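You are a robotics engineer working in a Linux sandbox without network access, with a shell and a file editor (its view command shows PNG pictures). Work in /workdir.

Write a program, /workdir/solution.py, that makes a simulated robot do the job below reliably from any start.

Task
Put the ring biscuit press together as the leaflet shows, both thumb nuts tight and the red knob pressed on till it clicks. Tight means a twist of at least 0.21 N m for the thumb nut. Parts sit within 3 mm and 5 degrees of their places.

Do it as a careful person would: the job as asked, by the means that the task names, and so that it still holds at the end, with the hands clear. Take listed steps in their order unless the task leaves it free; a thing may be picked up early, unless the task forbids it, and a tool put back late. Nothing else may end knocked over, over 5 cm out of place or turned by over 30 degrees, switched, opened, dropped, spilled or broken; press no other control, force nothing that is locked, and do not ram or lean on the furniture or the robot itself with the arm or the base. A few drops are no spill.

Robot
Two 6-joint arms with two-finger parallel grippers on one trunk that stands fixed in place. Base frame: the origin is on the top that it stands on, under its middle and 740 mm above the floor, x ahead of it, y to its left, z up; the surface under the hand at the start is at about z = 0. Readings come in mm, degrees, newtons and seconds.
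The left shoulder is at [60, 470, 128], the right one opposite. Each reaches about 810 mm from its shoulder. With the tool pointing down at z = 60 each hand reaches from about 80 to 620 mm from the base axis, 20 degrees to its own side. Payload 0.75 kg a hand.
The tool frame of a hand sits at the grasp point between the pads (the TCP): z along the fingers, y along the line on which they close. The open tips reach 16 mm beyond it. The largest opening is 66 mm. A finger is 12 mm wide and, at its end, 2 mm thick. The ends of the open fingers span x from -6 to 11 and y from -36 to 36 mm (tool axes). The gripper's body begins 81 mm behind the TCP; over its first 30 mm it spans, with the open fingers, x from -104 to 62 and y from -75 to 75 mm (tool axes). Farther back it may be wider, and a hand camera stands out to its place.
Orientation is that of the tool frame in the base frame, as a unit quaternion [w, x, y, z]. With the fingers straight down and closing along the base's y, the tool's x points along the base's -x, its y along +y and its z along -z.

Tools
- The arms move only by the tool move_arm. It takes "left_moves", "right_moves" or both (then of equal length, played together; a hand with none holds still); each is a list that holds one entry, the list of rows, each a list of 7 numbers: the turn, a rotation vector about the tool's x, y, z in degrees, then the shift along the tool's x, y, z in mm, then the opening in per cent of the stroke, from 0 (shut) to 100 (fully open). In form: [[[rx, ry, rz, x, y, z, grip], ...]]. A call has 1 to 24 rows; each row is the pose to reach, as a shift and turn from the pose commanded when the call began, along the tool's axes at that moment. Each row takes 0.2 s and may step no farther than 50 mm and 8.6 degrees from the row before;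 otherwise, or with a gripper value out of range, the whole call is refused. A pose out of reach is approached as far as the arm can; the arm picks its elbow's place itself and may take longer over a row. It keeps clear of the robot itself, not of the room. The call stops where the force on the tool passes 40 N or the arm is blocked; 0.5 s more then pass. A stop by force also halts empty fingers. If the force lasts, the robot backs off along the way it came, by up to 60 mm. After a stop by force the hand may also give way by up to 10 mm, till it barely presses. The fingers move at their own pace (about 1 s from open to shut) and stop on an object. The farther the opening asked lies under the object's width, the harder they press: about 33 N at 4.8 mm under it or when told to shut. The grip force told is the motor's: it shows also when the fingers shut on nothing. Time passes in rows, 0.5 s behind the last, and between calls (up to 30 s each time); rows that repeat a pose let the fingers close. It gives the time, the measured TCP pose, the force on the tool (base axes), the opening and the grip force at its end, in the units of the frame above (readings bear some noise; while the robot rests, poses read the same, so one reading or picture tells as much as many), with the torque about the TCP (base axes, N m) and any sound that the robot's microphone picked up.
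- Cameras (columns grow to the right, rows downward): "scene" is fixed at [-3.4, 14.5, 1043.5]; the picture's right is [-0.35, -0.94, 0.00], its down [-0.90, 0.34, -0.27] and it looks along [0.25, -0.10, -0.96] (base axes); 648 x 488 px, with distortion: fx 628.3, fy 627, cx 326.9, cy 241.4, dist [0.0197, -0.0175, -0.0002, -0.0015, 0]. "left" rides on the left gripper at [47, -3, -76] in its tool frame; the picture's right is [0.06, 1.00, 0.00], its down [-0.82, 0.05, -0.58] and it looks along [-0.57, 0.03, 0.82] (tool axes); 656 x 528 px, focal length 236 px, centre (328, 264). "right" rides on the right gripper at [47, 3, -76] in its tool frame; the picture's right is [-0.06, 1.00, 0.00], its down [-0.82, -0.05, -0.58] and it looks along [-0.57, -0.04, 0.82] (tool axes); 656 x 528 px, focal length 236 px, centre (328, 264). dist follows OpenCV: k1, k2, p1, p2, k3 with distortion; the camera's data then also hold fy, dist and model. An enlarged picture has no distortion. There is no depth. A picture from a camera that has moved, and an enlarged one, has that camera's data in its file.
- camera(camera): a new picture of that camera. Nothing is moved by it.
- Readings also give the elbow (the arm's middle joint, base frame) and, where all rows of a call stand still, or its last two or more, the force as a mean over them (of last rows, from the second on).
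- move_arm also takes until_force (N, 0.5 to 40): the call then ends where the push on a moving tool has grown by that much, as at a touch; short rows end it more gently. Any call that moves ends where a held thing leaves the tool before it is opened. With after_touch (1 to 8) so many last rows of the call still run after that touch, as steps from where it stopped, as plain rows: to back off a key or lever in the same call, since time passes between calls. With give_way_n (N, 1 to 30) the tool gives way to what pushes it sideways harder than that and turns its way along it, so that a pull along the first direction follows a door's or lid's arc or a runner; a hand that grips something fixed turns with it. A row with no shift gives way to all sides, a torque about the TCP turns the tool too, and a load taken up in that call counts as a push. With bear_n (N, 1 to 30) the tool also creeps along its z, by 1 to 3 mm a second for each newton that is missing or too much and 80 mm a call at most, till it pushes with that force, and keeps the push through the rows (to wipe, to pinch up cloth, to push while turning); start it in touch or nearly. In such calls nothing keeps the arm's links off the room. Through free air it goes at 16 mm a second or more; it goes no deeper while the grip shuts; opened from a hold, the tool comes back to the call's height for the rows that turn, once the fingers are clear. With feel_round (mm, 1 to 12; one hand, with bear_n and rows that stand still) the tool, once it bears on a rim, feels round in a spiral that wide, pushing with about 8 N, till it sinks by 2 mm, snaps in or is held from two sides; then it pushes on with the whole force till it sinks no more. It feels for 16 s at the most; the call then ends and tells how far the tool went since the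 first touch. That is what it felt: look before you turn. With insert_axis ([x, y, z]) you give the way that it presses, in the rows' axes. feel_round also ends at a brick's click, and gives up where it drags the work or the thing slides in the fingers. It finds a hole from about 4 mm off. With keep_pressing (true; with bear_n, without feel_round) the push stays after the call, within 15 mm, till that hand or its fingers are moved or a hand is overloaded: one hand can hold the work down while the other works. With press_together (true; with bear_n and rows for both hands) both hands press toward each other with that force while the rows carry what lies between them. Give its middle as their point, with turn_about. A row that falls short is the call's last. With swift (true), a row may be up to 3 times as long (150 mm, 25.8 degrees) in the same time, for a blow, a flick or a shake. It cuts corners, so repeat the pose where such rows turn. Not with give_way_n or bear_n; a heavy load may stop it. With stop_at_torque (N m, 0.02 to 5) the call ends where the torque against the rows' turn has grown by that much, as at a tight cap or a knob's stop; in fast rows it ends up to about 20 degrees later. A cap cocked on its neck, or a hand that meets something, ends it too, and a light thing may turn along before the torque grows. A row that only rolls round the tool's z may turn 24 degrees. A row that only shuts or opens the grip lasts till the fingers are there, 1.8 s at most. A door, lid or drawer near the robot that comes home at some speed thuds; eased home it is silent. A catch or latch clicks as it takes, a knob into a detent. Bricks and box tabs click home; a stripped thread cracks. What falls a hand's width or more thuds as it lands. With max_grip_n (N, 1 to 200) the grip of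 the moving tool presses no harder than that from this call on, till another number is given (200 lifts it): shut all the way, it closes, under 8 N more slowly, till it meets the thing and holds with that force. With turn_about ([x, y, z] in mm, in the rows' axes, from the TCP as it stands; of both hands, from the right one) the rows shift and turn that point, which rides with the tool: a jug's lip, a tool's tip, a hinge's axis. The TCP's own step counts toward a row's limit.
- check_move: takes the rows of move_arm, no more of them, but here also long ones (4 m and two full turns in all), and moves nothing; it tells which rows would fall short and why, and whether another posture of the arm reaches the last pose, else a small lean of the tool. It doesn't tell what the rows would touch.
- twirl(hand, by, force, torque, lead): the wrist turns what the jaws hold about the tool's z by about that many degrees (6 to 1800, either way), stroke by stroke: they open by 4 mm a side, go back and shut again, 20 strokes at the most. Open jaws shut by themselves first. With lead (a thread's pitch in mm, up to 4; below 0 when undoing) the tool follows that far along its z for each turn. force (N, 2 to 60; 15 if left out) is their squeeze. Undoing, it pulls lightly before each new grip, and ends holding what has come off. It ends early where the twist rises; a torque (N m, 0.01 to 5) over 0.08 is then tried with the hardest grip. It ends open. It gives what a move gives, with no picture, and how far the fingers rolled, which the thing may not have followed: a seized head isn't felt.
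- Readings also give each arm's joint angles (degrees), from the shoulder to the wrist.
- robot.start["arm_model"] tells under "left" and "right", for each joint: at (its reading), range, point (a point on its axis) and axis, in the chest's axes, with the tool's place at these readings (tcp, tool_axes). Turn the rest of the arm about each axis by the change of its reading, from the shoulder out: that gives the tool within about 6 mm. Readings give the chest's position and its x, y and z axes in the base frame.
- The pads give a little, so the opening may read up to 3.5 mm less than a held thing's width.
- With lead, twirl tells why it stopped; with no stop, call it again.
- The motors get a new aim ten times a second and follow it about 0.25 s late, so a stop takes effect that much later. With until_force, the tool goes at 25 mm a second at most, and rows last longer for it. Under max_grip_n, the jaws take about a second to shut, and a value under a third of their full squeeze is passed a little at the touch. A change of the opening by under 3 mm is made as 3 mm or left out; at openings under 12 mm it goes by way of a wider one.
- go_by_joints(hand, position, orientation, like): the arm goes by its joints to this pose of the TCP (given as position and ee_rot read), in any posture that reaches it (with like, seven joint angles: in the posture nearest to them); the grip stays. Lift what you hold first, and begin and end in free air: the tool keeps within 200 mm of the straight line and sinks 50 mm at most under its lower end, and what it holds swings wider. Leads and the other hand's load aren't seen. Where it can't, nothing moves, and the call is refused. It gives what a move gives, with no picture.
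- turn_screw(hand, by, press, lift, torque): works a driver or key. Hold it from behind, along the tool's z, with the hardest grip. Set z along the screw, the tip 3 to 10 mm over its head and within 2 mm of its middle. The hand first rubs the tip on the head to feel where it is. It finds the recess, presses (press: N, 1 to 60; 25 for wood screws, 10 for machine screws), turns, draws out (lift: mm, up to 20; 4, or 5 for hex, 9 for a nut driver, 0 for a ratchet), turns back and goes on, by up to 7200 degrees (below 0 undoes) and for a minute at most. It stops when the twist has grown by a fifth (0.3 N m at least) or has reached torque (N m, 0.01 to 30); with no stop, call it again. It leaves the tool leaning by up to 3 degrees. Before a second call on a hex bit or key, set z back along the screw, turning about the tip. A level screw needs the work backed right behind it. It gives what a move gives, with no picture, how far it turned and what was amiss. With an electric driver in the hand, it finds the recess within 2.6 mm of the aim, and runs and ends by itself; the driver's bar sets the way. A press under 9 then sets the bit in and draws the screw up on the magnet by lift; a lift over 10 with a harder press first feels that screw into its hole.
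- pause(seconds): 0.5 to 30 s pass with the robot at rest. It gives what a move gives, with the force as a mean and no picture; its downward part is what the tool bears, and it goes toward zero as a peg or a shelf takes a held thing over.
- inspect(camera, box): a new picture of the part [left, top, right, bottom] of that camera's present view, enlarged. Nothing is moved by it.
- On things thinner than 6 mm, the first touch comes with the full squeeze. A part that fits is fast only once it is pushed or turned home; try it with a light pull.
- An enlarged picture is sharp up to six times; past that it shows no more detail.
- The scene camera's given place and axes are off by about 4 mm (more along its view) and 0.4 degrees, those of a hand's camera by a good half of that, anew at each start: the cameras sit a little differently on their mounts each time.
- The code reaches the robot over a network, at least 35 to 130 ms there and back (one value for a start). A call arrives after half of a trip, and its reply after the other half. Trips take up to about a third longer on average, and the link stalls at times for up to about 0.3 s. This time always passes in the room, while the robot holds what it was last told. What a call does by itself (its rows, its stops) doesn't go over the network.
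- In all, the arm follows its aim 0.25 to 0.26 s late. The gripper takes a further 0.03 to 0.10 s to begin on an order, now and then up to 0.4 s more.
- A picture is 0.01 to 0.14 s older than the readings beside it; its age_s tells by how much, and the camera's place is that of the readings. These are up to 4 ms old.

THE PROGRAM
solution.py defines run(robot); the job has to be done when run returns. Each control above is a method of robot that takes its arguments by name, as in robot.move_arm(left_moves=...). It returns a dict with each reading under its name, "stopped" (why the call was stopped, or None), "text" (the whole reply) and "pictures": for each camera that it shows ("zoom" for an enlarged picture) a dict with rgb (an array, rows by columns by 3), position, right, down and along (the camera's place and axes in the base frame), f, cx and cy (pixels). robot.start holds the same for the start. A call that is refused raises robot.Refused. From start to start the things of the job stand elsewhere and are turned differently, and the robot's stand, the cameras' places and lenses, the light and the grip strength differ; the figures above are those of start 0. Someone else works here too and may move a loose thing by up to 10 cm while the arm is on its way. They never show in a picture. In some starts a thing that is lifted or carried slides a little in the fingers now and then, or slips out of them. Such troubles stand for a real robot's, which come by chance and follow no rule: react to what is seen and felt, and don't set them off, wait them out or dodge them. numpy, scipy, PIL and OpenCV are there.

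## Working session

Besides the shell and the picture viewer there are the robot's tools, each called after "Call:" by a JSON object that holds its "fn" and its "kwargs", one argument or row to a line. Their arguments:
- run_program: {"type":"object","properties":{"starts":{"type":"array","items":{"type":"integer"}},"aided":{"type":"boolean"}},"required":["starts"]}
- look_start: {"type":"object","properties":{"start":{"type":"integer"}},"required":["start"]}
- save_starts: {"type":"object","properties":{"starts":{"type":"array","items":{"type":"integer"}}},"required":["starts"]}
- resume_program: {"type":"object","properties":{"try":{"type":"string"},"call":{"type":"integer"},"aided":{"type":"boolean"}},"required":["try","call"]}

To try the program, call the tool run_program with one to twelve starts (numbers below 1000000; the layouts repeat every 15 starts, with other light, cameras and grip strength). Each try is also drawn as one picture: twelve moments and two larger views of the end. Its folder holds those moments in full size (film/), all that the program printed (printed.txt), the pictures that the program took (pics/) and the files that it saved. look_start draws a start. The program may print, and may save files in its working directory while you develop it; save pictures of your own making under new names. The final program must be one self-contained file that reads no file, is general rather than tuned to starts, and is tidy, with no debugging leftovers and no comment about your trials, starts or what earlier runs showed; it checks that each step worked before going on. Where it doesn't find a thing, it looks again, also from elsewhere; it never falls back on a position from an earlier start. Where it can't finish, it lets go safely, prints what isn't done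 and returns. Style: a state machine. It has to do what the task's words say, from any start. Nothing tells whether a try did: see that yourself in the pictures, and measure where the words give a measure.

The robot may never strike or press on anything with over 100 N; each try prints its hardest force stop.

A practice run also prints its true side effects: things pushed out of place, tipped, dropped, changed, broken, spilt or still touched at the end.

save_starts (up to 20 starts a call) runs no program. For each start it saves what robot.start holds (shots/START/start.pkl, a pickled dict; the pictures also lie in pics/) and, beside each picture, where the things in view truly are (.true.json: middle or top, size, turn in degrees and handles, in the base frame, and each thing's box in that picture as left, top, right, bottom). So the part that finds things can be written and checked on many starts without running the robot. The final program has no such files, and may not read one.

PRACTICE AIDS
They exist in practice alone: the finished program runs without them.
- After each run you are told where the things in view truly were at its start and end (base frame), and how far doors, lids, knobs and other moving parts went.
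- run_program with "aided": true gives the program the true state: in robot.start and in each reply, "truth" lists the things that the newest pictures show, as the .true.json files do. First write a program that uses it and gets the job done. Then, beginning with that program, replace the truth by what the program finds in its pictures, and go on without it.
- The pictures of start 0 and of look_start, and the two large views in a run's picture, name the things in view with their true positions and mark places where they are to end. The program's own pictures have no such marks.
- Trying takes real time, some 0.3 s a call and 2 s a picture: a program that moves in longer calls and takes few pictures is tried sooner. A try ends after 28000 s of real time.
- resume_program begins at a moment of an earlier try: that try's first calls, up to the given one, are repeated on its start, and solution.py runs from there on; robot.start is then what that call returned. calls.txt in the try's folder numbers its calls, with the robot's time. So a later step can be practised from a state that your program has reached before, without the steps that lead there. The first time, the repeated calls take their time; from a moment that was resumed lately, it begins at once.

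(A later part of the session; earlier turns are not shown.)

```bash
cd /workdir && wc -l src/*.py
```

```text
   134 src/a_geom.py
   211 src/b_shapes.py
    62 src/c_parts.py
   247 src/d_fit.py
   225 src/d_search.py
    79 src/e_kin.py
    74 src/f_model.py
   149 src/g_arm.py
   407 src/h_plan.py
   111 src/i_rig.py
   591 src/x_job.py
   139 src/y_dev.py
     2 src/z_run.py
  2431 total
```

```bash
cd /workdir && sed -n 1,420p src/x_job.py
```

```text
# ---------------------------------------------------------------- the job

STOCK = [('leaflet', 1), ('board', 2), ('knob', 1), ('cup', 1), ('yoke', 1), ('bridge', 1), ('dish', 1), ('plunger', 1),
         ('sleeve', 2), ('die', 1), ('nut', 2), ('barrel', 1)]
STATIONS = [(300, 250), (470, 280), (140, 170), (280, 480), (400, 40)]
RECEIVERS = {'cup': 'yoke', 'die': 'cup', 'barrel': 'cup', 'plunger': 'barrel', 'bridge': 'plunger', 'knob': 'plunger'}
SEEN = 0.42
FREE_TURN = NUT_TRAVEL / PITCH * 360 + 60
TIGHT = 0.21 + 0.07
FAULTS = (Trouble, ValueError, IndexError, np.linalg.LinAlgError, cv2.error)


def box(xs, ys, zs=(0, 60)):
    return np.array([(x, y, z) for x in xs for y in ys for z in zs], float)


class Job:
    """The state machine. Each state is a method that returns the next one."""

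    def __init__(self, robot):
        self.rig, self.world = Rig(robot), World()
        self.done, self.troubles, self.shunned, self.stations = [], Counter(), [], []
        self.step, self.picks, self.turned = LEAFLET_ORDER[0], Counter(), Counter()
        self.arm = self.grip = self.target = self.turning = None
        self.fall, self.gates, self.attempts, self.twists = 0.0, [], 0, []

    def run(self):
        state = self.rise
        while state:
            try:
                state = state()
            except FAULTS as trouble:
                print('Trouble at the %s: %s' % (self.step[0], trouble))
                self.troubles[self.step] += 1
                state = self.recover if self.troubles[self.step] <= 6 else self.finish

    # ------------------------------------------------------------ moving and looking

    def go(self, arm, pose):
        """Move a hand by a clear way; if there is none, the other hand makes way first."""
        try:
            path = route(self.world, arm, pose)
        except Trouble:
            self.park(self.rig.other(arm))
            path = route(self.world, arm, pose)
        arm.drive(path)

    def park(self, arm):
        side = np.sign(arm.shoulder[1])
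        pose = Pose(tool_rotation(-80 * side, 20), (290, 420 * side, 300))
        if max(arm.pose.gap(pose)) > 25:
            arm.drive(route(self.world, arm, pose))

    def park_both(self):
        """Park the higher hand first; a hand that finds no way out is first drawn back and up a little."""
        for arm in sorted(self.rig.arms, key=lambda arm: -arm.pose.p[2]):
            try:
                self.park(arm)
            except Trouble:
                arm.line(arm.pose.shifted(30 * Z - 30 * arm.pose.axis))
        for arm in self.rig.arms:
            self.park(arm)

    def is_clear(self, arm, busy):
        return self.world.slack(arm, Pose.join([arm.pose]), OPEN, balls=busy)[0] > 2

    def make_room(self, poses):
        """Park the idle hand if it is where the working hand is to go."""
        idle = self.rig.other(self.arm)
        if not self.is_clear(idle, space_of(self.arm, Pose.join(poses))):
            self.park(idle)

    def watch(self, point, poses):
        """Bring the idle hand to where it sees a point from the side, clear of poses that the working hand takes."""
        idle, tool = self.rig.other(self.arm), self.arm.pose
        busy, ahead = space_of(self.arm, Pose.join([tool, *poses])), unit(flat(tool.axis - 0.3 * tool.R[:, 0]))

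        def cost_of(sights):
            return 4 * (unit(flat(sights)) @ ahead) ** 2 + ((angle(sights, -Z) - 65) / 20) ** 2

        camera = self.rig.camera(idle)
        across, down, depth = camera.local(point)
        in_view = 0 < depth < 400 and -0.9 < down / depth < -0.2 and abs(across / depth) < 0.6
        if not (in_view and cost_of(point - camera.p) < 1.5 and self.is_clear(idle, busy)):
            with suppress(Trouble):
                idle.drive(route(self.world, idle, plan_look(self.world, idle, point, 270, cost_of, busy)))

    def anchor(self, arm, view, others=(), marks=()):
        """Learn from the press in a picture where the hand's camera truly was; tells whether it could."""
        press = self.world.press
        doubt = arm.model.expected(arm.q, press[0].middle)
        for leeway in (0, within((12, 12, 1), (0.3, 0.3, 4))):
            fit = locate([view], [*press, *marks], [*others, *self.world.loose], doubt + leeway)
            if fit.score > SEEN and fit.count > 60:
                arm.model.learn(arm.q, fit)
                view.camera, view.screens = self.rig.camera(arm), self.rig.screens(arm)
                return True
        return False

    def press_views(self, point, others=()):
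        """Pictures of the press round a point from both hands, as far as they see it."""
        posts = self.world.stand.pose([(-POST_X, 0, 190), (POST_X, 0, 190), (0, 0, 30)])
        arms = (self.arm, self.rig.other(self.arm))
        views = [self.rig.snap(arms[0]), self.rig.snap(arms[1], np.vstack([posts, point]), 20)]
        views = [view for arm, view in zip(arms, views) if self.anchor(arm, view, others)]
        if not views:
            raise Trouble('the stand is not seen')
        return views

    # ------------------------------------------------------------ states: finding the things

    def rise(self):
        for arm in self.rig.arms:
            way = Z + unit(flat(arm.shoulder - arm.pose.p))
            arm.line(arm.pose.shifted(way * max(300 - arm.pose.p[2], 0)), pace=25)
        return self.survey

    def survey(self):
        """Look over the table from the scene's camera and from both hands, parked at its sides."""
        rig, world = self.rig, self.world
        self.park_both()
        scene = rig.snap(None, box((20, 620), (-540, 520)), grain=0.75)
        hands = [rig.snap(arm, box((60, 560), np.sign(arm.shoulder[1]) * np.array([-60, 440])), grain=0.85)
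                 for arm in rig.arms]
        if not self.find_stand([scene]) and not world.stand and not self.find_stand(hands):
            self.stations = self.stations or list(STATIONS)
            x, y = self.stations.pop(0)
            for arm in rig.arms:
                self.go(arm, Pose(tool_rotation(0, 10), (x, np.sign(arm.shoulder[1]) * np.clip(y, 200, 420), 340)))
            if not self.find_stand([rig.snap(None, box((20, 620), (-540, 520)), grain=0.75)]):
                raise Trouble('the stand is not found')
            return self.survey
        for arm, view in zip(rig.arms, hands):
            if not self.anchor(arm, view):
                self.look_at(arm, world.stand.middle)
        self.take_stock([scene, *hands])
        self.stations = [(arm, point) for point in STATIONS for arm in rig.arms]
        return self.search

    def find_stand(self, views):
        """Find the stand, and let what is on it follow if it has been moved."""
        world, found = self.world, None
        if world.stand:
            fit = locate(views, world.press, world.loose, within((15, 15, 2), (0.3, 0.3, 5)))
            found = Find(views[0], world.stand, World(), fit) if fit.score > SEEN else None
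        if not found:
            found = find(views, 'stand', World())
            if not found or found.quality < 0.3:
                return False
        pose = found.grounded(world).pose
        world.stand = world.stand or Body('stand', pose)
        if world.stand.pose.R[:, 0] @ pose.R[:, 0] < 0:
            pose = pose @ Pose(about(Z, 180))
        if max(world.stand.pose.gap(pose)) > 3:
            motion = pose @ world.stand.pose.inv()
            for body in world.press:
                body.pose = motion @ body.pose
        return True

    def look_at(self, arm, point):
        """Look down on a place from well above it."""
        pose = plan_look(self.world, arm, point, 360, lambda sights: ((angle(sights, -Z) - 25) / 20) ** 2,
                         space_of(self.rig.other(arm)))
        self.go(arm, pose)
        view = self.rig.snap(arm, point[None], 220, grain=0.85)
        self.anchor(arm, view)
        return view

    def missing(self, kind):
        return dict(STOCK)[kind] - sum(body.kind == kind for body in self.world.bodies)

    def take_stock(self, views):
        """Forget the things that the pictures do not bear out, and search them for those that are missing."""
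        world = self.world
        for kind, _ in STOCK:
            store = world.loose if kind in KINDS else world.others
            for body in [body for body in store if body.kind == kind]:
                store.remove(body)
                found = weigh(views, body, world, within((5, 5, 3), 3 if kind in KINDS else (0.4, 0.4, 2)))
                if found.gain > -0.5:
                    store.append(found.grounded(world) if found.quality > 0.55 else body)
        for kind, _ in STOCK:
            for _ in range(self.missing(kind)):
                found = find(views, kind, world)
                if not found or found.gain < 0.6:
                    break
                (world.loose if kind in KINDS else world.others).append(found.grounded(world))

    def search(self):
        """As long as a thing is missing, look from one more place."""
        if not any(self.missing(kind) for kind, _ in STOCK) or not self.stations:
            return self.choose
        arm, (x, y) = self.stations.pop(0)
        with suppress(Trouble):
            self.park(self.rig.other(arm))
            view = self.look_at(arm, np.array([x, y * np.sign(arm.shoulder[1]), 20]))
            self.take_stock([view, self.rig.snap(None, box((20, 620), (-540, 520)), grain=0.75)])
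        return self.search

    # ------------------------------------------------------------ states: taking a part

    def choose(self):
        """Take up the leaflet's next step: plan to bring its part, or first to put down what hinders that."""
        world, arms = self.world, self.rig.arms
        if len(self.done) == len(LEAFLET_ORDER):
            return self.finish
        self.step = LEAFLET_ORDER[len(self.done)]
        name, goal = self.step[0], seat_goal(world, self.step)
        if self.step in world.placed:
            return {'nut': self.reach_nut, 'knob': self.press_knob}.get(name, self.tick_off)
        parts = sorted((body for body in world.loose if body.kind == name), key=lambda body: norm(body.middle - goal.poses.p[0]))
        self.picks[self.step] += 1
        if not parts or self.picks[self.step] > 14:
            raise Trouble('it is not found, or not to be had')
        near = sorted((body for body in world.loose if body.kind != name), key=lambda body: body.distance(parts[0].middle))
        plans = [partial(plan_aside, part=body) for body in near if world.on_stand(body)]
        plans += [partial(plan_grip, part=part, goal=goal) for part in parts]
        plans += [partial(plan_aside, part=part, goal=goal) for part in parts]
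        plans += [partial(plan_aside, part=body) for body in near[:2] if body.distance(parts[0].middle) < 110]
        self.grip = next(filter(None, (plan(world, arms, shunned=self.shunned) for plan in plans)), None)
        if not self.grip:
            world.loose.remove(parts[0])
            world.ghosts.append(parts[0])
            raise Trouble('no way to take it')
        self.arm = self.grip.arm
        return self.reach

    def tick_off(self):
        self.done.append(self.step)
        self.shunned = []
        return self.choose

    def reach(self):
        """Bring the open hand before the part."""
        arm, grip = self.arm, self.grip
        before = grip.pick.shifted(-APPROACH * grip.pick.axis)
        self.make_room([before, grip.pick])
        arm.opening = gape(grip.part.kind, 16)
        self.shunned.append(grip.pick)
        self.go(arm, before)
        self.shunned.pop()
        return self.inspect_part

    def inspect_part(self):
        """See the part from close by, since it may lie otherwise than it seemed, or have been moved."""
        arm, grip, world, part = self.arm, self.grip, self.world, self.grip.part
        whole, close = self.rig.snap(arm), self.rig.snap(arm, corners(part), 15)
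        world.loose.remove(part)
        found = weigh([close], part, world, within((8, 8, 4), 5))
        if found.quality < 0.75:
            other = find([whole], part.kind, world, part.middle, 140)
            if other and not alike(other.body, found.body):
                other = weigh([self.rig.snap(arm, corners(other.body), 15)], other.body, world, within((3, 3, 4), 5))
                found = max(found, other, key=lambda each: each.gain - 1e3 * (each.quality < 0.35))
        if found.quality < 0.35:
            world.ghosts.append(part)
            raise Trouble('the %s is not where it seemed to be' % part.kind)
        old, part.pose = part.at(part.pose), found.body.pose
        world.loose.append(part)
        tilt = angle(old.pose.axis, part.pose.axis)
        if KINDS[part.kind].plate:
            motion = part.pose @ old.pose.inv()
        else:
            motion = Pose().turned(swing(old.pose.axis, part.pose.axis), old.middle).shifted(part.middle - old.middle)
        grip.pick = motion @ grip.pick
        rise = sunk(part, world) * Z
        if tilt > 12 or old.pose.gap(motion @ old.pose)[1] > 12 or norm(part.middle - old.middle) > 22 \
                or not np.isfinite(pick_crowding(world, arm, part, grip.pick.shifted(rise + Z))):
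            part.pose = part.pose.shifted(rise)
            return self.choose
        return self.grasp

    def grasp(self):
        arm, grip, world, part = self.arm, self.grip, self.world, self.grip.part
        self.shunned.append(grip.pick)
        arm.settle(grip.pick.shifted(-25 * grip.pick.axis), tries=1)
        arm.line(grip.pick.shifted(-3 * grip.pick.axis), pace=9)
        arm.line(grip.pick)
        arm.grip(0)
        if not arm.spans(part.kind):
            arm.grip(gape(part.kind, 16))
            arm.line(grip.pick.shifted(-APPROACH * grip.pick.axis))
            raise Trouble('the fingers did not close on the %s' % part.kind)
        planned = arm.pose.inv() @ grip.pick
        arm.held = part.at((planned @ grip.in_hand).shifted(-Y * planned(PAD)[1]))
        world.loose.remove(part)
        if part.kind == 'sleeve' and abs(part.pose.axis[2]) > 0.99 and 48 < part.middle[2] < 56:
            world.others.append(Body('peg', Pose(p=flat(part.middle) + 6 * Z)))
        return self.lift

    def lift(self):
        """Lift the part straight up, off the posts if it is on them; under an arm's foot, draw it out first."""
        arm, load = self.arm, self.arm.load
        kind, balls = KINDS[load.kind], filling(load)
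        height = APPROACH
        if self.world.on_stand(load) and load.pose.p[2] > kind.seat - 5:
            height = max(height, kind.seat + kind.gates[0] + HOVER - load.pose.p[2])
        for foot in FIXTURES[-2:]:
            overlap = 12 - np.min(foot.distance(flat(balls[:, :3]) + 50 * Z) - balls[:, 3])
            if overlap > 0:
                arm.line(arm.pose.shifted(6 * Z))
                arm.line(arm.pose.shifted(3 * Z + overlap * unit(flat(load.middle - foot.middle))))
        if arm.line(arm.pose.shifted(Z * height)) or not arm.holding:
            raise Trouble('the %s did not come up' % load.kind)
        return self.check_hold

    def check_hold(self):
        """See how the part sits in the fingers before it is carried."""
        arm = self.arm
        self.see_load([self.rig.snap(arm, corners(arm.load), 15)])
        return self.carry

    def see_load(self, views):
        arm, load = self.arm, self.arm.load
        fits = []
        for doubt in (within(2.5, 5), within(6, 14)):
            fits.append(locate(views, [load], self.world.bodies, doubt, arm.pose(PAD)))
            if fits[0].score > 0.55:
                break
        fit = max(fits, key=lambda each: each.score)
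        if fit.score < 0.36:
            raise Trouble('the %s is not seen in the hand' % load.kind)
        arm.held = load.moved(arm.pose.inv() @ fit.motion)

    # ------------------------------------------------------------ states: putting it in place

    def tool_for(self, height, offset=0 * Z):
        """The tool's pose that holds the part at a height over its target."""
        return self.target.shifted(Z * height + offset) @ self.arm.held.pose.inv()

    def height(self):
        return self.arm.load.pose.p[2] - self.target.p[2]

    def carry(self):
        """Bring the part over its place. If it is held lower than planned, it may be let go a little early."""
        arm, goal = self.arm, self.grip.goal
        for early in (0, 3):
            hold = arm.held.pose.inv().shifted(early * Z)
            put = plan_put(self.world, arm, arm.load, goal, hold)
            if put:
                break
        else:
            return self.set_aside
        self.target = put[0]
        self.fall = put_crowding(self.world, arm, arm.load, goal, self.target, hold)[1]
        lowest, highest = self.tool_for(self.fall), self.tool_for(goal.heights[-1] + 3)
        way = [lowest, highest, lowest.shifted(-45 * lowest.axis)]
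        self.make_room(way)
        self.go(arm, highest)
        if not goal.seat:
            return self.put_down
        self.watch(arm.load.pose.p, way)
        self.gates, self.attempts = list(KINDS[arm.held.kind].gates), 0
        return self.align

    def set_aside(self):
        """Find a place on the table for the part as it is held; failing that, take it back to where it was."""
        arm, grip = self.arm, self.grip
        for goal in table_goals(self.world, arm.load):
            if plan_put(self.world, arm, arm.load, goal, arm.held.pose.inv()):
                grip.goal = goal
                return self.carry
        self.target = sketch_of(arm.held.kind).rested(Pose.join([grip.pick @ arm.held.pose]), self.world)[0][0]
        self.go(arm, self.tool_for(APPROACH))
        return self.put_down

    def put_down(self):
        arm = self.arm
        with suppress(Trouble):
            self.see_load([self.rig.snap(arm, corners(arm.load), 15)])
        arm.line(self.tool_for(7))
        arm.line(self.tool_for(-2.5), pace=4, free=False)
        self.world.loose.append(arm.load.at(Pose(arm.load.pose.R, flat(arm.load.pose.p) + Z * self.target.p[2])))
        self.let_go(-45 * arm.pose.axis)
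        return self.choose

    def let_go(self, away):
        arm, name = self.arm, self.arm.held.kind
        arm.held = None
        arm.grip(gape(name, 8))
        arm.line(arm.pose.shifted(away), pace=15)

    def receiver(self):
        return self.world.placed.get((RECEIVERS.get(self.step[0]), 0))

    def align(self):
        """See from both hands how the part sits in the fingers and where its way in lies."""
        arm, world, receiver = self.arm, self.world, self.receiver()
        views = self.press_views(np.vstack([corners(arm.load), self.target.p + Z * self.gates[0]]), [arm.load])
        self.see_load(views)
        if receiver:
            others = [body for body in world.bodies if body is not receiver] + [arm.load]
            found = refine(views, [receiver], others, within((0.7, 0.7, 0.3), 0.4), receiver.middle)
            receiver.pose = found.motion @ receiver.pose
        if angle(arm.load.pose.axis, Z) > 12:
            if self.attempts > 2 or len(self.gates) < len(KINDS[self.step[0]].gates):
                raise Trouble('it has turned in the fingers')
            self.attempts += 1
            return self.carry
        if not KINDS[self.step[0]].plate:
            self.target = Pose(swing(arm.load.pose.axis, Z) @ arm.load.pose.R, self.target.p)
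        return self.insert

    def pass_gate(self, gate, offset):
        """Line the part up just over a hole or a post and lower it with a light push; stir it if it catches."""
        arm, plate = self.arm, KINDS[self.step[0]].plate
        points = [(-POST_X, 0, 0), (POST_X, 0, 0)] if plate else [(0, 0, 0)]
        for above in (6, 4.5, 3.5, 3, 2.5):
            arm.line(self.tool_for(gate + above, offset))
            if norm(flat(arm.load.pose(points) - self.target(points) - offset)).max() < 1.1 - above / 8:
                break
        below = max(gate - 7, -3)
        pushing = self.tool_for(below, offset)
        stopped = arm.line(pushing, pace=4, free=False)
        for width in (1.3, 2.6)[:1 + self.attempts]:
            if stopped or self.height() < max(below, 0) + 3:
                break
            phases = np.arange(22) * 45.0
            sizes = width * np.sin(np.linspace(0.3, np.pi, 22)) ** 0.5
            turns = about(Z, plate * np.degrees(sizes / POST_X) * 0.6 * level(phases * 0.6)[:, 1])
```

```bash
cd /workdir && sed -n 420,600p src/x_job.py
```

```text
            turns = about(Z, plate * np.degrees(sizes / POST_X) * 0.6 * level(phases * 0.6)[:, 1])
            stopped = arm.follow(pushing.turned(turns, self.target.p).shifted(level(phases) * sizes[:, None]), free=False)
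        if not arm.holding:
            raise Trouble('it has left the fingers')
        return self.height() < max(below, 0) + 3

    def insert(self):
        arm, receiver, kind = self.arm, self.receiver(), KINDS[self.step[0]]
        self.rig.sounds = ''
        while self.gates:
            first = receiver and len(self.gates) == len(kind.gates)
            offset = flat(receiver.pose(Z * receiver.shape.high[2]) - self.target.p) if first else 0 * Z
            if not self.pass_gate(self.gates[0], offset):
                self.attempts += 1
                if self.attempts > 4:
                    raise Trouble('it does not go in')
                arm.line(self.tool_for(self.gates[0] + 5, offset))
                return self.align
            self.gates.pop(0)
        if self.height() > self.fall + 1:
            arm.line(self.tool_for(self.fall - 2), pace=8, free=False)
        self.let_go(Z * (POST_TOP + 25 - arm.pose.p[2]) if kind.plate else -45 * arm.pose.axis)
        return self.verify

    def verify(self):
        """See whether the part has come to its seat; if not, it counts as loose and is taken again."""
        world, name = self.world, self.step[0]
        part = Body(name, self.target)
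        views = self.press_views(corners(part), [part])
        fit = locate(views, [part], world.bodies, within(1.5, 1.5))
        if fit.score < 0.6:
            rise = 4 + self.fall / 2
            higher = locate(views, [part.at(part.pose.shifted(Z * rise))], world.bodies, within((4, 4, rise), 5))
            if higher.score > fit.score + 0.1:
                fit, fit.motion = higher, higher.motion @ Pose(p=Z * rise)
        if fit.score < 0.3:
            raise Trouble('it is not seen in its place')
        errors = np.abs(change_of(fit.motion, part.middle)) - 1.5 * np.sqrt(np.diag(fit.doubt))
        part.pose = fit.motion @ part.pose
        if np.any(errors[:5] > (2.6, 2.6, 3, 3.2, 3.2)):
            world.loose.append(part)
        else:
            world.placed[self.step] = part
        return self.choose

    # ------------------------------------------------------------ states: the nuts and the knob

    def reach_nut(self):
        """Bring a hand round the nut, at the beginning of its swing."""
        nut = self.world.placed[self.step]
        point = seat_goal(self.world, self.step).poses.p[0] + 12.5 * Z
        self.turning = turning = plan_turning(self.world, self.rig.arms, nut, point)
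        self.arm = arm = turning.arm
        above, swings = turning.tools(0) @ turning.DRAWN_BACK, turning.tools(np.linspace(0, turning.arc, 6))
        self.make_room([above, swings])
        arm.opening, self.twists = turning.GAPE, []
        self.go(arm, above)
        self.watch(point, [swings])
        self.anchor(arm, self.rig.snap(arm))
        arm.line(turning.tools(0, self.nut_drop()))
        return self.spin

    def nut_drop(self, turn=0):
        return np.minimum((self.turned[self.step] + turn) / 360 * PITCH, NUT_TRAVEL)

    def twist(self):
        """The twist that the nut takes from the hand, the wrist's friction included."""
        return self.arm.torque @ self.arm.pose.axis / self.arm.pose.axis[2]

    def swing_hand(self, start, end, opening):
        """Open or shut the fingers, then swing the hand quickly about the nut."""
        arm = self.arm
        turns = np.linspace(start, end, int(abs(end - start) / 24) + 2)[1:]
        tools = self.turning.tools(turns, self.nut_drop(turns * (end > start)))
        stopped = arm.send(Pose.join([arm.sent, arm.commands(arm.model.joints(tools))[0]]), opening, swift=True)
        if stopped or (opening == 0 and not arm.spans('nut')):
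            raise Trouble('the hand lost its hold on it: %s' % stopped)

    def spin(self):
        """Run the nut down its thread by one quick stroke."""
        self.arm.settle(self.turning.tools(0, self.nut_drop()), within=2.5, tries=2)
        arc = min(self.turning.arc, FREE_TURN - self.turned[self.step])
        if arc < 30:
            return self.tighten
        self.swing_hand(0, arc, 0)
        self.turned[self.step] = FREE_TURN if self.twist() > 0.22 else self.turned[self.step] + arc
        self.swing_hand(arc, 0, self.turning.GAPE)
        return self.spin

    def tighten(self):
        """Turn the nut on in small steps, till its twist has twice been read as tight."""
        arm, turn = self.arm, 0.0
        arm.grip(0)
        while sum(twist > TIGHT for twist in self.twists) < 2 and sum(twist > 0.16 for twist in self.twists) < 10:
            stride = 8 if max(self.twists[-3:], default=0) > 0.13 else 22
            if turn + stride > self.turning.arc:
                self.turned[self.step] += turn
                self.swing_hand(turn, 0, self.turning.GAPE)
                if self.turned[self.step] > FREE_TURN + 1500:
                    raise Trouble('it does not come tight')
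                return self.spin
            turn += stride
            stopped = arm.follow(self.turning.tools(turn - stride * np.array([2, 1, 0]) / 3, NUT_TRAVEL), free=False)
            if stopped or not arm.spans('nut'):
                raise Trouble('the hand lost its hold on it: %s' % stopped)
            self.twists.append(self.twist())
        arm.grip(self.turning.GAPE)
        arm.line(self.turning.tools(turn) @ Turning.DRAWN_BACK)
        return self.check_nut

    def check_nut(self):
        """The nut has to be down on the bridge, and to have taken enough twist."""
        nut, seat = self.world.placed.pop(self.step), seat_goal(self.world, self.step).poses[0]
        nut.pose = seat.shifted(-NUT_TRAVEL * Z)
        fit = locate(self.press_views(corners(nut), [nut]), [nut], self.world.bodies, within((0.7, 0.7, 3), 1))
        self.world.placed[self.step] = nut
        gap = change_of(fit.motion, nut.middle)[2]
        if max(self.twists) < TIGHT - 0.03 or (fit.score > 0.5 and gap > 3):
            self.turned[self.step] = FREE_TURN - max(gap - 1.5, 0) / PITCH * 360
            raise Trouble('it is not tight')
        print('A nut is tight: the twist was read as %.2f N m.' % max(self.twists))
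        return self.tick_off

    def press_knob(self):
        """Push on the knob with the shut fingertips, ever harder, till it is heard to snap on."""
        knob = self.world.placed[self.step]
        if 'snap' not in self.rig.sounds:
            arm, touch = plan_push(self.world, self.rig.arms, knob, knob.pose(Z * knob.shape.high[2]))
            self.arm = arm
            self.make_room([touch])
            arm.opening = 0
            self.go(arm, touch.shifted(25 * Z))
            self.anchor(arm, self.rig.snap(arm))
            arm.settle(touch.shifted(7 * Z), within=2, tries=2)
            for depth in np.arange(2, 45, 4.0):
                stopped = arm.follow(touch.shifted(np.outer([2 - depth, -depth], Z)), free=False, hold=2)
                if stopped or 'snap' in self.rig.sounds or arm.force[2] > 33:
                    break
            arm.line(touch.shifted(35 * Z), free=False)
        if 'snap' not in self.rig.sounds:
            raise Trouble('it did not click')
        return self.tick_off

    # ------------------------------------------------------------ states: trouble and the end

    def recover(self):
        """Put down what is still held, or else draw back and look afresh."""
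        arm = self.arm
        if arm and arm.holding:
            if self.world.on_stand(arm.load):
                self.lift()
            return self.set_aside
        if arm and (arm.held or arm.opening == 0):
            arm.grip(gape(arm.held.kind, 8) if arm.held else Turning.GAPE)
            arm.held = None
        for arm in self.rig.arms:
            arm.opening = OPEN if arm.pose.p[2] > 260 else arm.opening
        return self.survey

    def finish(self):
        """Let go of anything that is held, take the hands clear and tell what is left undone."""
        with suppress(*FAULTS):
            if self.arm and self.arm.holding:
                state = self.recover
                while state != self.choose:
                    state = state()
        with suppress(*FAULTS):
            self.park_both()
        undone = [name for name, _ in LEAFLET_ORDER[len(self.done):]]
        print('Not done: %s.' % ', '.join(undone) if undone else 'The press is put together.')
```

```bash
cd /workdir && cat src/a_geom.py src/c_parts.py src/b_shapes.py
```

```text
from collections import Counter
from contextlib import suppress
from functools import cached_property, lru_cache, partial
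from itertools import islice, product

import cv2
import numpy as np
from scipy.spatial import ConvexHull
from scipy.spatial.transform import Rotation

X, Y, Z = np.eye(3)
TURNS = np.arange(0, 360, 15.0)
SKEW = np.array([np.cross(np.eye(3), axis).ravel() for axis in (X, Y, Z)])


# ---------------------------------------------------------------- geometry

def unit(v):
    v = np.asarray(v, float)
    return v / np.maximum(norm(v), 1e-12)[..., None]


def norm(v):
    return np.sqrt(np.einsum('...i,...i', v, v))


def rot(vector):
    """Rotation matrix of a rotation vector in degrees; a stack of vectors gives a stack of matrices."""
    vector = np.radians(np.asarray(vector, float))
    if vector.ndim == 1:
        return cv2.Rodrigues(vector)[0]
    turn = norm(vector)[:, None, None] + 1e-12
    skew = (vector @ SKEW).reshape(-1, 3, 3) / turn
    return np.eye(3) + np.sin(turn) * skew + (1 - np.cos(turn)) * skew @ skew


def about(axis, degrees):
    return rot(np.multiply.outer(degrees, axis))


def rotvec(R):
    return np.degrees(Rotation.from_matrix(R).as_rotvec())


def angle(a, b):
    return np.degrees(np.arccos(np.clip(np.sum(unit(a) * unit(b), -1), -1, 1)))


def swing(a, b):
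    """The smallest rotation that takes direction a to direction b."""
    axis = np.cross(unit(a), unit(b))
    if norm(axis) < 1e-9:
        axis = np.cross(a, X if abs(unit(a)[0]) < 0.9 else Y)
    return about(unit(axis), angle(a, b))


def heading(v):
    return np.degrees(np.arctan2(v[..., 1], v[..., 0]))


def level(azimuth):
    turn = np.radians(azimuth)
    return np.stack([np.cos(turn), np.sin(turn), 0 * turn], -1)


def flat(v):
    return v * np.array([1, 1, 0])


def ramp(values, low, high):
    return np.clip((values - low) / (high - low), 0, 1)


def wrap(degrees):
    return (degrees + 180.0) % 360.0 - 180.0


def apply(R, v):
    return (R @ v[..., None])[..., 0]


class Pose:
    """A rigid transform, or a stack of them; p is in mm."""

    def __init__(self, R=np.eye(3), p=(0, 0, 0)):
        self.R, self.p = np.asarray(R, float), np.asarray(p, float)
        if self.R.shape[:-2] != self.p.shape[:-1]:
            count = np.broadcast_shapes(self.R.shape[:-2], self.p.shape[:-1])
            self.R, self.p = np.broadcast_to(self.R, count + (3, 3)), np.broadcast_to(self.p, count + (3,))

    @staticmethod
    def join(poses):
        return Pose(np.concatenate([pose.R.reshape(-1, 3, 3) for pose in poses]),
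                    np.concatenate([pose.p.reshape(-1, 3) for pose in poses]))

    def __getitem__(self, index):
        return Pose(self.R[index], self.p[index])

    def __len__(self):
        return len(self.p)

    def __matmul__(self, other):
        return Pose(self.R @ other.R, apply(self.R, other.p) + self.p)

    def __call__(self, points):
        origin = self.p if self.p.ndim == 1 or np.ndim(points) == 1 else self.p[:, None]
        return np.asarray(points, float) @ np.swapaxes(self.R, -1, -2) + origin

    def local(self, points):
        return (np.asarray(points, float) - self.p) @ self.R

    def inv(self):
        back = np.swapaxes(self.R, -1, -2)
        return Pose(back, -apply(back, self.p))

    def shifted(self, shift):
        return Pose(self.R, self.p + shift)

    def turned(self, R, pivot):
        return Pose(R @ self.R, apply(R, self.p - pivot) + pivot)

    def toward(self, other, share):
        return Pose(about(rotvec(other.R @ self.R.T), share) @ self.R,
                    self.p + np.multiply.outer(share, other.p - self.p))

    def gap(self, other):
        """Distance (mm) and turn (degrees) to another pose."""
        return norm(other.p - self.p), norm(rotvec(other.R @ np.swapaxes(self.R, -1, -2)))

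    @property
    def axis(self):
        return self.R[..., 2]


# ---------------------------------------------------------------- the press and its parts (mm)

POST_X, POST_TOP, PITCH = 62.0, 200.0, 1.25


def stand_shape():
    shape = Shape().plate(190, 110, 19, fillet=3.5, feet=2.6).turned([(27.3, 19), (33, 19), (33, 22.8), (27.3, 22.8)])
    for x in (-POST_X, POST_X):
        shape.turned([(0, 19), (9, 19), (9, 75), (5, 75), (5, 181.5), (3.9, 181.5), (3.9, 197.5), (2.9, POST_TOP),
                      (0, POST_TOP)], (x, 0), smooth=(5, 6))
    return shape


SHAPES = {
    'stand': stand_shape(),
    'dish': Shape().turned([(0, 0), (25, 0), (25, 18), (22, 18), (22, 3), (0, 3)]),
    'yoke': Shape().plate(156, 58, 10, [(-POST_X, 5.5), (0, 24), (POST_X, 5.5)]),
    'cup': Shape().turned([(15.5, 0), (23.5, 0), (23.5, 14), (28, 14), (28, 23), (21.7, 23), (20.6, 21.5),
                           (20.6, 3.5), (15.5, 3.5)]),
    'die': Shape().turned([(16.6, 0), (20, 0), (20, 4.4), (16.6, 4.4)])
                  .turned([(0, 0), (5.8, 0), (5.8, 30), (0, 30)]),
    'barrel': Shape().turned([(18.2, 0), (20, 0), (20, 88), (18.2, 88)]),
    'plunger': Shape().turned([(0, 0), (17.2, 0), (17.2, 15), (5, 15), (5, 127), (3.8, 128), (0, 128)]),
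    'sleeve': Shape().turned([(5.5, 0), (9, 0), (9, 85), (5.5, 85)]),
    'bridge': Shape().plate(156, 30, 12, [(-POST_X, 5.5), (0, 6), (POST_X, 5.5)]),
    'nut': Shape().turned([(4.2, 0), (7.8, 0), (7.8, 5.7), (13.9, 5.7), (13.9, 16), (4.2, 16)]),
    'knob': Shape().turned([(5.7, 0), (14, 0), (14, 13.5), (21, 15.5), (21, 24.3), (17.5, 28), (10, 31.3), (0, 32),
                            (0, 12), (5.7, 12)], smooth=(5, 6)),
    'peg': Shape().turned([(0, 0), (5, 0), (5, 22), (0, 22)]),
    'board': Shape().plate(220, 220, 8, fillet=1.5),
    'leaflet': Hull(np.array([(x, y, z) for x, z in ((-96, 0), (38, 265), (96, 0)) for y in (-210, 210)])),
}


class Kind:
    """How a part is handled. seat: the height of its bottom when it is put in place. width: what the fingers span.
    holds: heights of the pads on it, or for a plate places along it, best first. gates: heights over the seat
    where it has to find a hole or a post. lean: the range of the tool's tilt from its axis when it is put in place.
    rests: tilts at which it may be put down. fall: how far it may slide down the posts by itself."""

    def __init__(self, seat, width, holds, gates, lean=(0, 100), rests=(0,), fall=0.0, reversible=False, plate=False):
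        self.seat, self.width, self.holds, self.gates, self.lean = seat, width, holds, gates, lean
        self.rests, self.fall, self.reversible, self.plate = rests, fall, reversible, plate


KINDS = {
    'dish': Kind(19, 50, (14, 17, 9), (4,), rests=(0, 90)),
    'yoke': Kind(75, 58, (0, -8, 8, -16, 16), (125, 107), (-45, 45), fall=70, reversible=True, plate=True),
    'cup': Kind(71, 56, (24.5, 26, 19), (14,), rests=(0, 72)),
    'die': Kind(74.5, 11.6, (27, 24), (19.5,), rests=(0, 61)),
    'barrel': Kind(79, 40, (66, 55, 44, 76), (25, 15), rests=(0, 90), reversible=True),
    'plunger': Kind(104.5, 10, (85, 100, 75), (62.5,), rests=(0, 96)),
    'sleeve': Kind(85, 18, (68, 55, 43), (115, 97), rests=(0, 90), reversible=True),
    'bridge': Kind(170, 30, (0, -8, 8), (62.5, 30, 12), (-45, 45), reversible=True, plate=True),
    'nut': Kind(189, 27.6, (12, 14, 10), (11,), (0, 70), rests=(0, 90)),
    'knob': Kind(222, 42, (21, 19), (10.5,), (0, 120), rests=(0, 95)),
}
NUT_TRAVEL = 7.0
LEAFLET_ORDER = [('dish', 0), ('yoke', 0), ('cup', 0), ('die', 0), ('barrel', 0), ('plunger', 0), ('sleeve', -1),
                 ('sleeve', 1), ('bridge', 0), ('nut', -1), ('nut', 1), ('knob', 0)]


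# ---------------------------------------------------------------- shapes

def slab(start, step, low, high):
    """Where rays start + t * step lie between two bounds, as an interval of t."""
    step = np.where(np.abs(step) < 1e-9, 1e-9, step)
    a, b = (low - start) / step, (high - start) / step
    return np.minimum(a, b), np.maximum(a, b)


def disc(start, step, centre, radius):
    """Where rays lie within a circle of the xy plane, as an interval of t."""
    ox, oy = start[:, 0] - centre[0], start[:, 1] - centre[1]
    a = step[:, 0] ** 2 + step[:, 1] ** 2 + 1e-12
    b = (ox * step[:, 0] + oy * step[:, 1]) / a
    square = b * b - (ox * ox + oy * oy - radius * radius) / a
    root = np.sqrt(np.maximum(square, 0))
    return np.where(square > 0, -b - root, np.inf), np.where(square > 0, -b + root, -np.inf)


def line_points(a, b, out, spacing):
    count = max(int(norm(b - a) / spacing), 1)
    points = a + np.outer((np.arange(count) + 0.5) / count, b - a)
    return points, np.tile(unit(b - a), (count, 1)), np.tile(out, (count, 1))


class Solid:
    """An upright prism: a disc (size is its radius) or a rectangle (size: half sides), with round holes."""

    def __init__(self, size, low, high, centre=(0, 0), holes=()):
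        self.size, self.low, self.high = size, low, high
        self.centre, self.holes = np.array(centre, float), holes
        self.round = np.isscalar(size)

    def rims(self, spare):
        """Points round both ends, so much outside."""
        ring = level(np.arange(16) * 22.5)[:, :2] if self.round else np.array([(1, 1), (1, -1), (-1, -1), (-1, 1)])
        return np.array([(*(self.centre + (self.size + spare) * way), z) for way in ring
                         for z in (self.low - spare, self.high + spare)])

    def blocks(self, start, step):
        near, far = slab(start[:, 2], step[:, 2], self.low, self.high)
        spans = [disc(start, step, self.centre, self.size)] if self.round else [
            slab(start[:, i] - self.centre[i], step[:, i], -self.size[i], self.size[i]) for i in (0, 1)]
        for a, b in spans + [(0.0, 1.0)]:
            near, far = np.maximum(near, a), np.minimum(far, b)
        hit = near < far
        for centre, radius in self.holes:
            a, b = disc(start, step, centre, radius)
            hit &= ~((a <= near) & (b >= far))
        return hit

    def distance(self, points):
        """Signed distance of points."""
        aside = points[..., :2] - self.centre
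        up = np.maximum(self.low - points[..., 2], points[..., 2] - self.high)
        if self.round:
            sides = [np.hypot(aside[..., 0], aside[..., 1]) - self.size, up]
        else:
            sides = [np.abs(aside[..., 0]) - self.size[0], np.abs(aside[..., 1]) - self.size[1], up]
        for centre, radius in self.holes:
            sides[0] = np.maximum(sides[0], radius - norm(points[..., :2] - centre))
        return np.sqrt(sum(np.maximum(s, 0) ** 2 for s in sides)) + np.minimum(np.maximum.reduce(sides), 0)


class Shape:
    """The solids of a thing and the edges that it shows in a picture."""

    def __init__(self):
        self.solids, self.rings, self.walls, self.lines, self.fillets = [], [], [], [], []
        self.low, self.high = np.full(3, np.inf), np.full(3, -np.inf)

    def add(self, solid):
        self.solids.append(solid)
        self.low = np.minimum(self.low, [*(solid.centre - solid.size), solid.low])
        self.high = np.maximum(self.high, [*(solid.centre + solid.size), solid.high])

    def turned(self, profile, centre=(0, 0), smooth=()):
        """Add a turned body. The (radius, z) profile runs out along the bottom, up the outside and back in.
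        The corners listed in smooth show only where they are the outline."""
        points = np.array(profile, float)
        for i, point in enumerate(points):
            before, after = points[i - 1], points[(i + 1) % len(points)]
            normals = [unit([d[1], -d[0]]) for d in (point - before, after - point)]
            if point[0] > 0:
                self.rings.append((centre, point, normals, i in smooth))
            if normals[1][0] > 0.05:
                self.walls.append((centre, point, after, normals[1]))
        heights = np.unique(points[:, 1])
        for low, high in zip(heights, heights[1:]):
            radii = sorted(min(np.interp([low, high], *np.array(sorted([a[::-1], b[::-1]], key=tuple)).T))
                           for a, b in zip(points, np.roll(points, -1, 0))
                           if min(a[1], b[1]) <= low and max(a[1], b[1]) >= high)
            holes = [(centre, radii[0])] if radii[0] > 0 else []
            self.add(Solid(radii[-1], low, high, centre, holes))
        return self

    def plate(self, length, width, height, holes=(), fillet=0.0, feet=0.0):
        """Add a plate that stands on z = 0; holes are (x, radius) along its middle line."""
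        half, middle = np.array([length, width, height - feet]) / 2, Z * (height + feet) / 2
        for along in range(3):
            i, j = [k for k in range(3) if k != along]
            for a, b in ((1, 1), (1, -1), (-1, 1), (-1, -1)):
                first, second, reach = np.eye(3)[i] * a, np.eye(3)[j] * b, np.eye(3)[along] * (half - fillet)
                at = middle + (first + second) * (half - fillet)
                (self.fillets if fillet else self.lines).append((at - reach, at + reach, first, second, fillet))
        for x, radius in holes:
            for z, face in ((0, -1), (height, 1)):
                self.rings.append(((x, 0), np.array([radius, z]), [np.array([-1, 0]), np.array([0, face])], False))
        shave = 0.3 * fillet
        self.add(Solid(half[:2] - shave, 0, height - shave, holes=[((x, 0), r) for x, r in holes]))
        return self

    def edges(self, eye, spacing):
        """Points on the edges that face an eye, with their tangents and the directions out of the solid."""
        found = []
        for centre, (radius, z), normals, smooth in self.rings:
            count = max(int(2 * np.pi * radius / spacing), 10)
            turn = (np.arange(count) + 0.5) * 2 * np.pi / count
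            radial = np.stack([np.cos(turn), np.sin(turn), 0 * turn], 1)
            points = radial * radius + [centre[0], centre[1], z]
            faces = [radial * n[0] + Z * n[1] for n in normals]
            front = [np.sum(face * (eye - points), 1) > 0 for face in faces]
            keep = front[0] ^ front[1] if smooth else front[0] | front[1]
            tangents = np.stack([-radial[:, 1], radial[:, 0], 0 * turn], 1)
            found.append((points[keep], tangents[keep], unit(faces[0] + faces[1])[keep]))
        for centre, a, b, normal in self.walls:
            to_eye = eye - [centre[0], centre[1], a[1]]
            cosine = (a[0] - to_eye[2] * normal[1] / normal[0]) / max(np.hypot(*to_eye[:2]), 1e-6)
            if abs(cosine) < 1:
                for side in (1, -1):
                    radial = level(heading(to_eye) + side * np.degrees(np.arccos(cosine)))
                    ends = [radial * r + [centre[0], centre[1], z] for r, z in (a, b)]
                    found.append(line_points(*ends, radial * normal[0] + Z * normal[1], spacing))
        for a, b, first, second, _ in self.lines:
            if max(first @ (eye - a), second @ (eye - a)) > 0:
                found.append(line_points(a, b, unit(first + second), spacing))
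        for a, b, first, second, radius in self.fillets:
            u, v = first @ (eye - a), second @ (eye - a)
            if u * v < 0:
                out = unit(first * abs(v) + second * abs(u))
                found.append(line_points(a + radius * out, b + radius * out, out, spacing))
        return [np.concatenate(part) for part in zip(*found)]

    def blocks(self, start, step):
        return np.logical_or.reduce([solid.blocks(start, step) for solid in self.solids])

    def distance(self, points):
        return np.minimum.reduce([solid.distance(points) for solid in self.solids])


class Hull:
    """A convex shape. Of its outline, only what lies beyond a given z is taken for an edge."""

    def __init__(self, corners, beyond=-np.inf):
        self.hull, self.beyond = ConvexHull(corners), beyond
        self.planes = self.hull.equations
        self.low, self.high = self.hull.min_bound, self.hull.max_bound

    def edges(self, eye, spacing):
        front = self.planes[:, :3] @ eye + self.planes[:, 3] > 0
        found = []
        for face in np.flatnonzero(front):
            for k, beside in enumerate(self.hull.neighbors[face]):
                if not front[beside]:
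                    a, b = self.hull.points[np.delete(self.hull.simplices[face], k)]
                    found.append(line_points(a, b, unit(self.planes[face, :3] + self.planes[beside, :3]), spacing))
        points, tangents, outs = [np.concatenate(part) for part in zip(*found or [np.zeros((3, 0, 3))])]
        keep = points[:, 2] > self.beyond
        return points[keep], tangents[keep], outs[keep]

    def blocks(self, start, step):
        height, rate = start @ self.planes[:, :3].T + self.planes[:, 3], step @ self.planes[:, :3].T
        crossing = -height / np.where(np.abs(rate) < 1e-9, 1e-9, rate)
        near, far = np.where(rate < 0, crossing, 0).max(1), np.where(rate >= 0, crossing, 1).min(1)
        return np.maximum(near, 0) < np.minimum(far, 1)

    def distance(self, points):
        return (points @ self.planes[:, :3].T + self.planes[:, 3]).max(-1)


class Body:
    """A shape at a pose."""

    def __init__(self, kind, pose, shape=None):
        self.kind, self.pose, self.shape = kind, pose, shape or SHAPES[kind]
        self.centre = (self.shape.low + self.shape.high) / 2
        self.radius = norm(self.shape.high - self.centre)

    def at(self, pose):
        return Body(self.kind, pose, self.shape)

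    def moved(self, motion):
        return self.at(motion @ self.pose)

    def blocks(self, points, eye):
        """Which points the body hides from an eye."""
        rays, to_middle = eye - points, self.middle - points
        along = np.clip(np.sum(rays * to_middle, 1) / np.sum(rays * rays, 1), 0, 1)
        hidden = norm(to_middle - rays * along[:, None]) < self.radius
        if hidden.any():
            hidden[hidden] = self.shape.blocks(self.pose.local(points[hidden]), rays[hidden] @ self.pose.R)
        return hidden

    def distance(self, points):
        return self.shape.distance(self.pose.local(points))

    @property
    def middle(self):
        return self.pose(self.centre)
```

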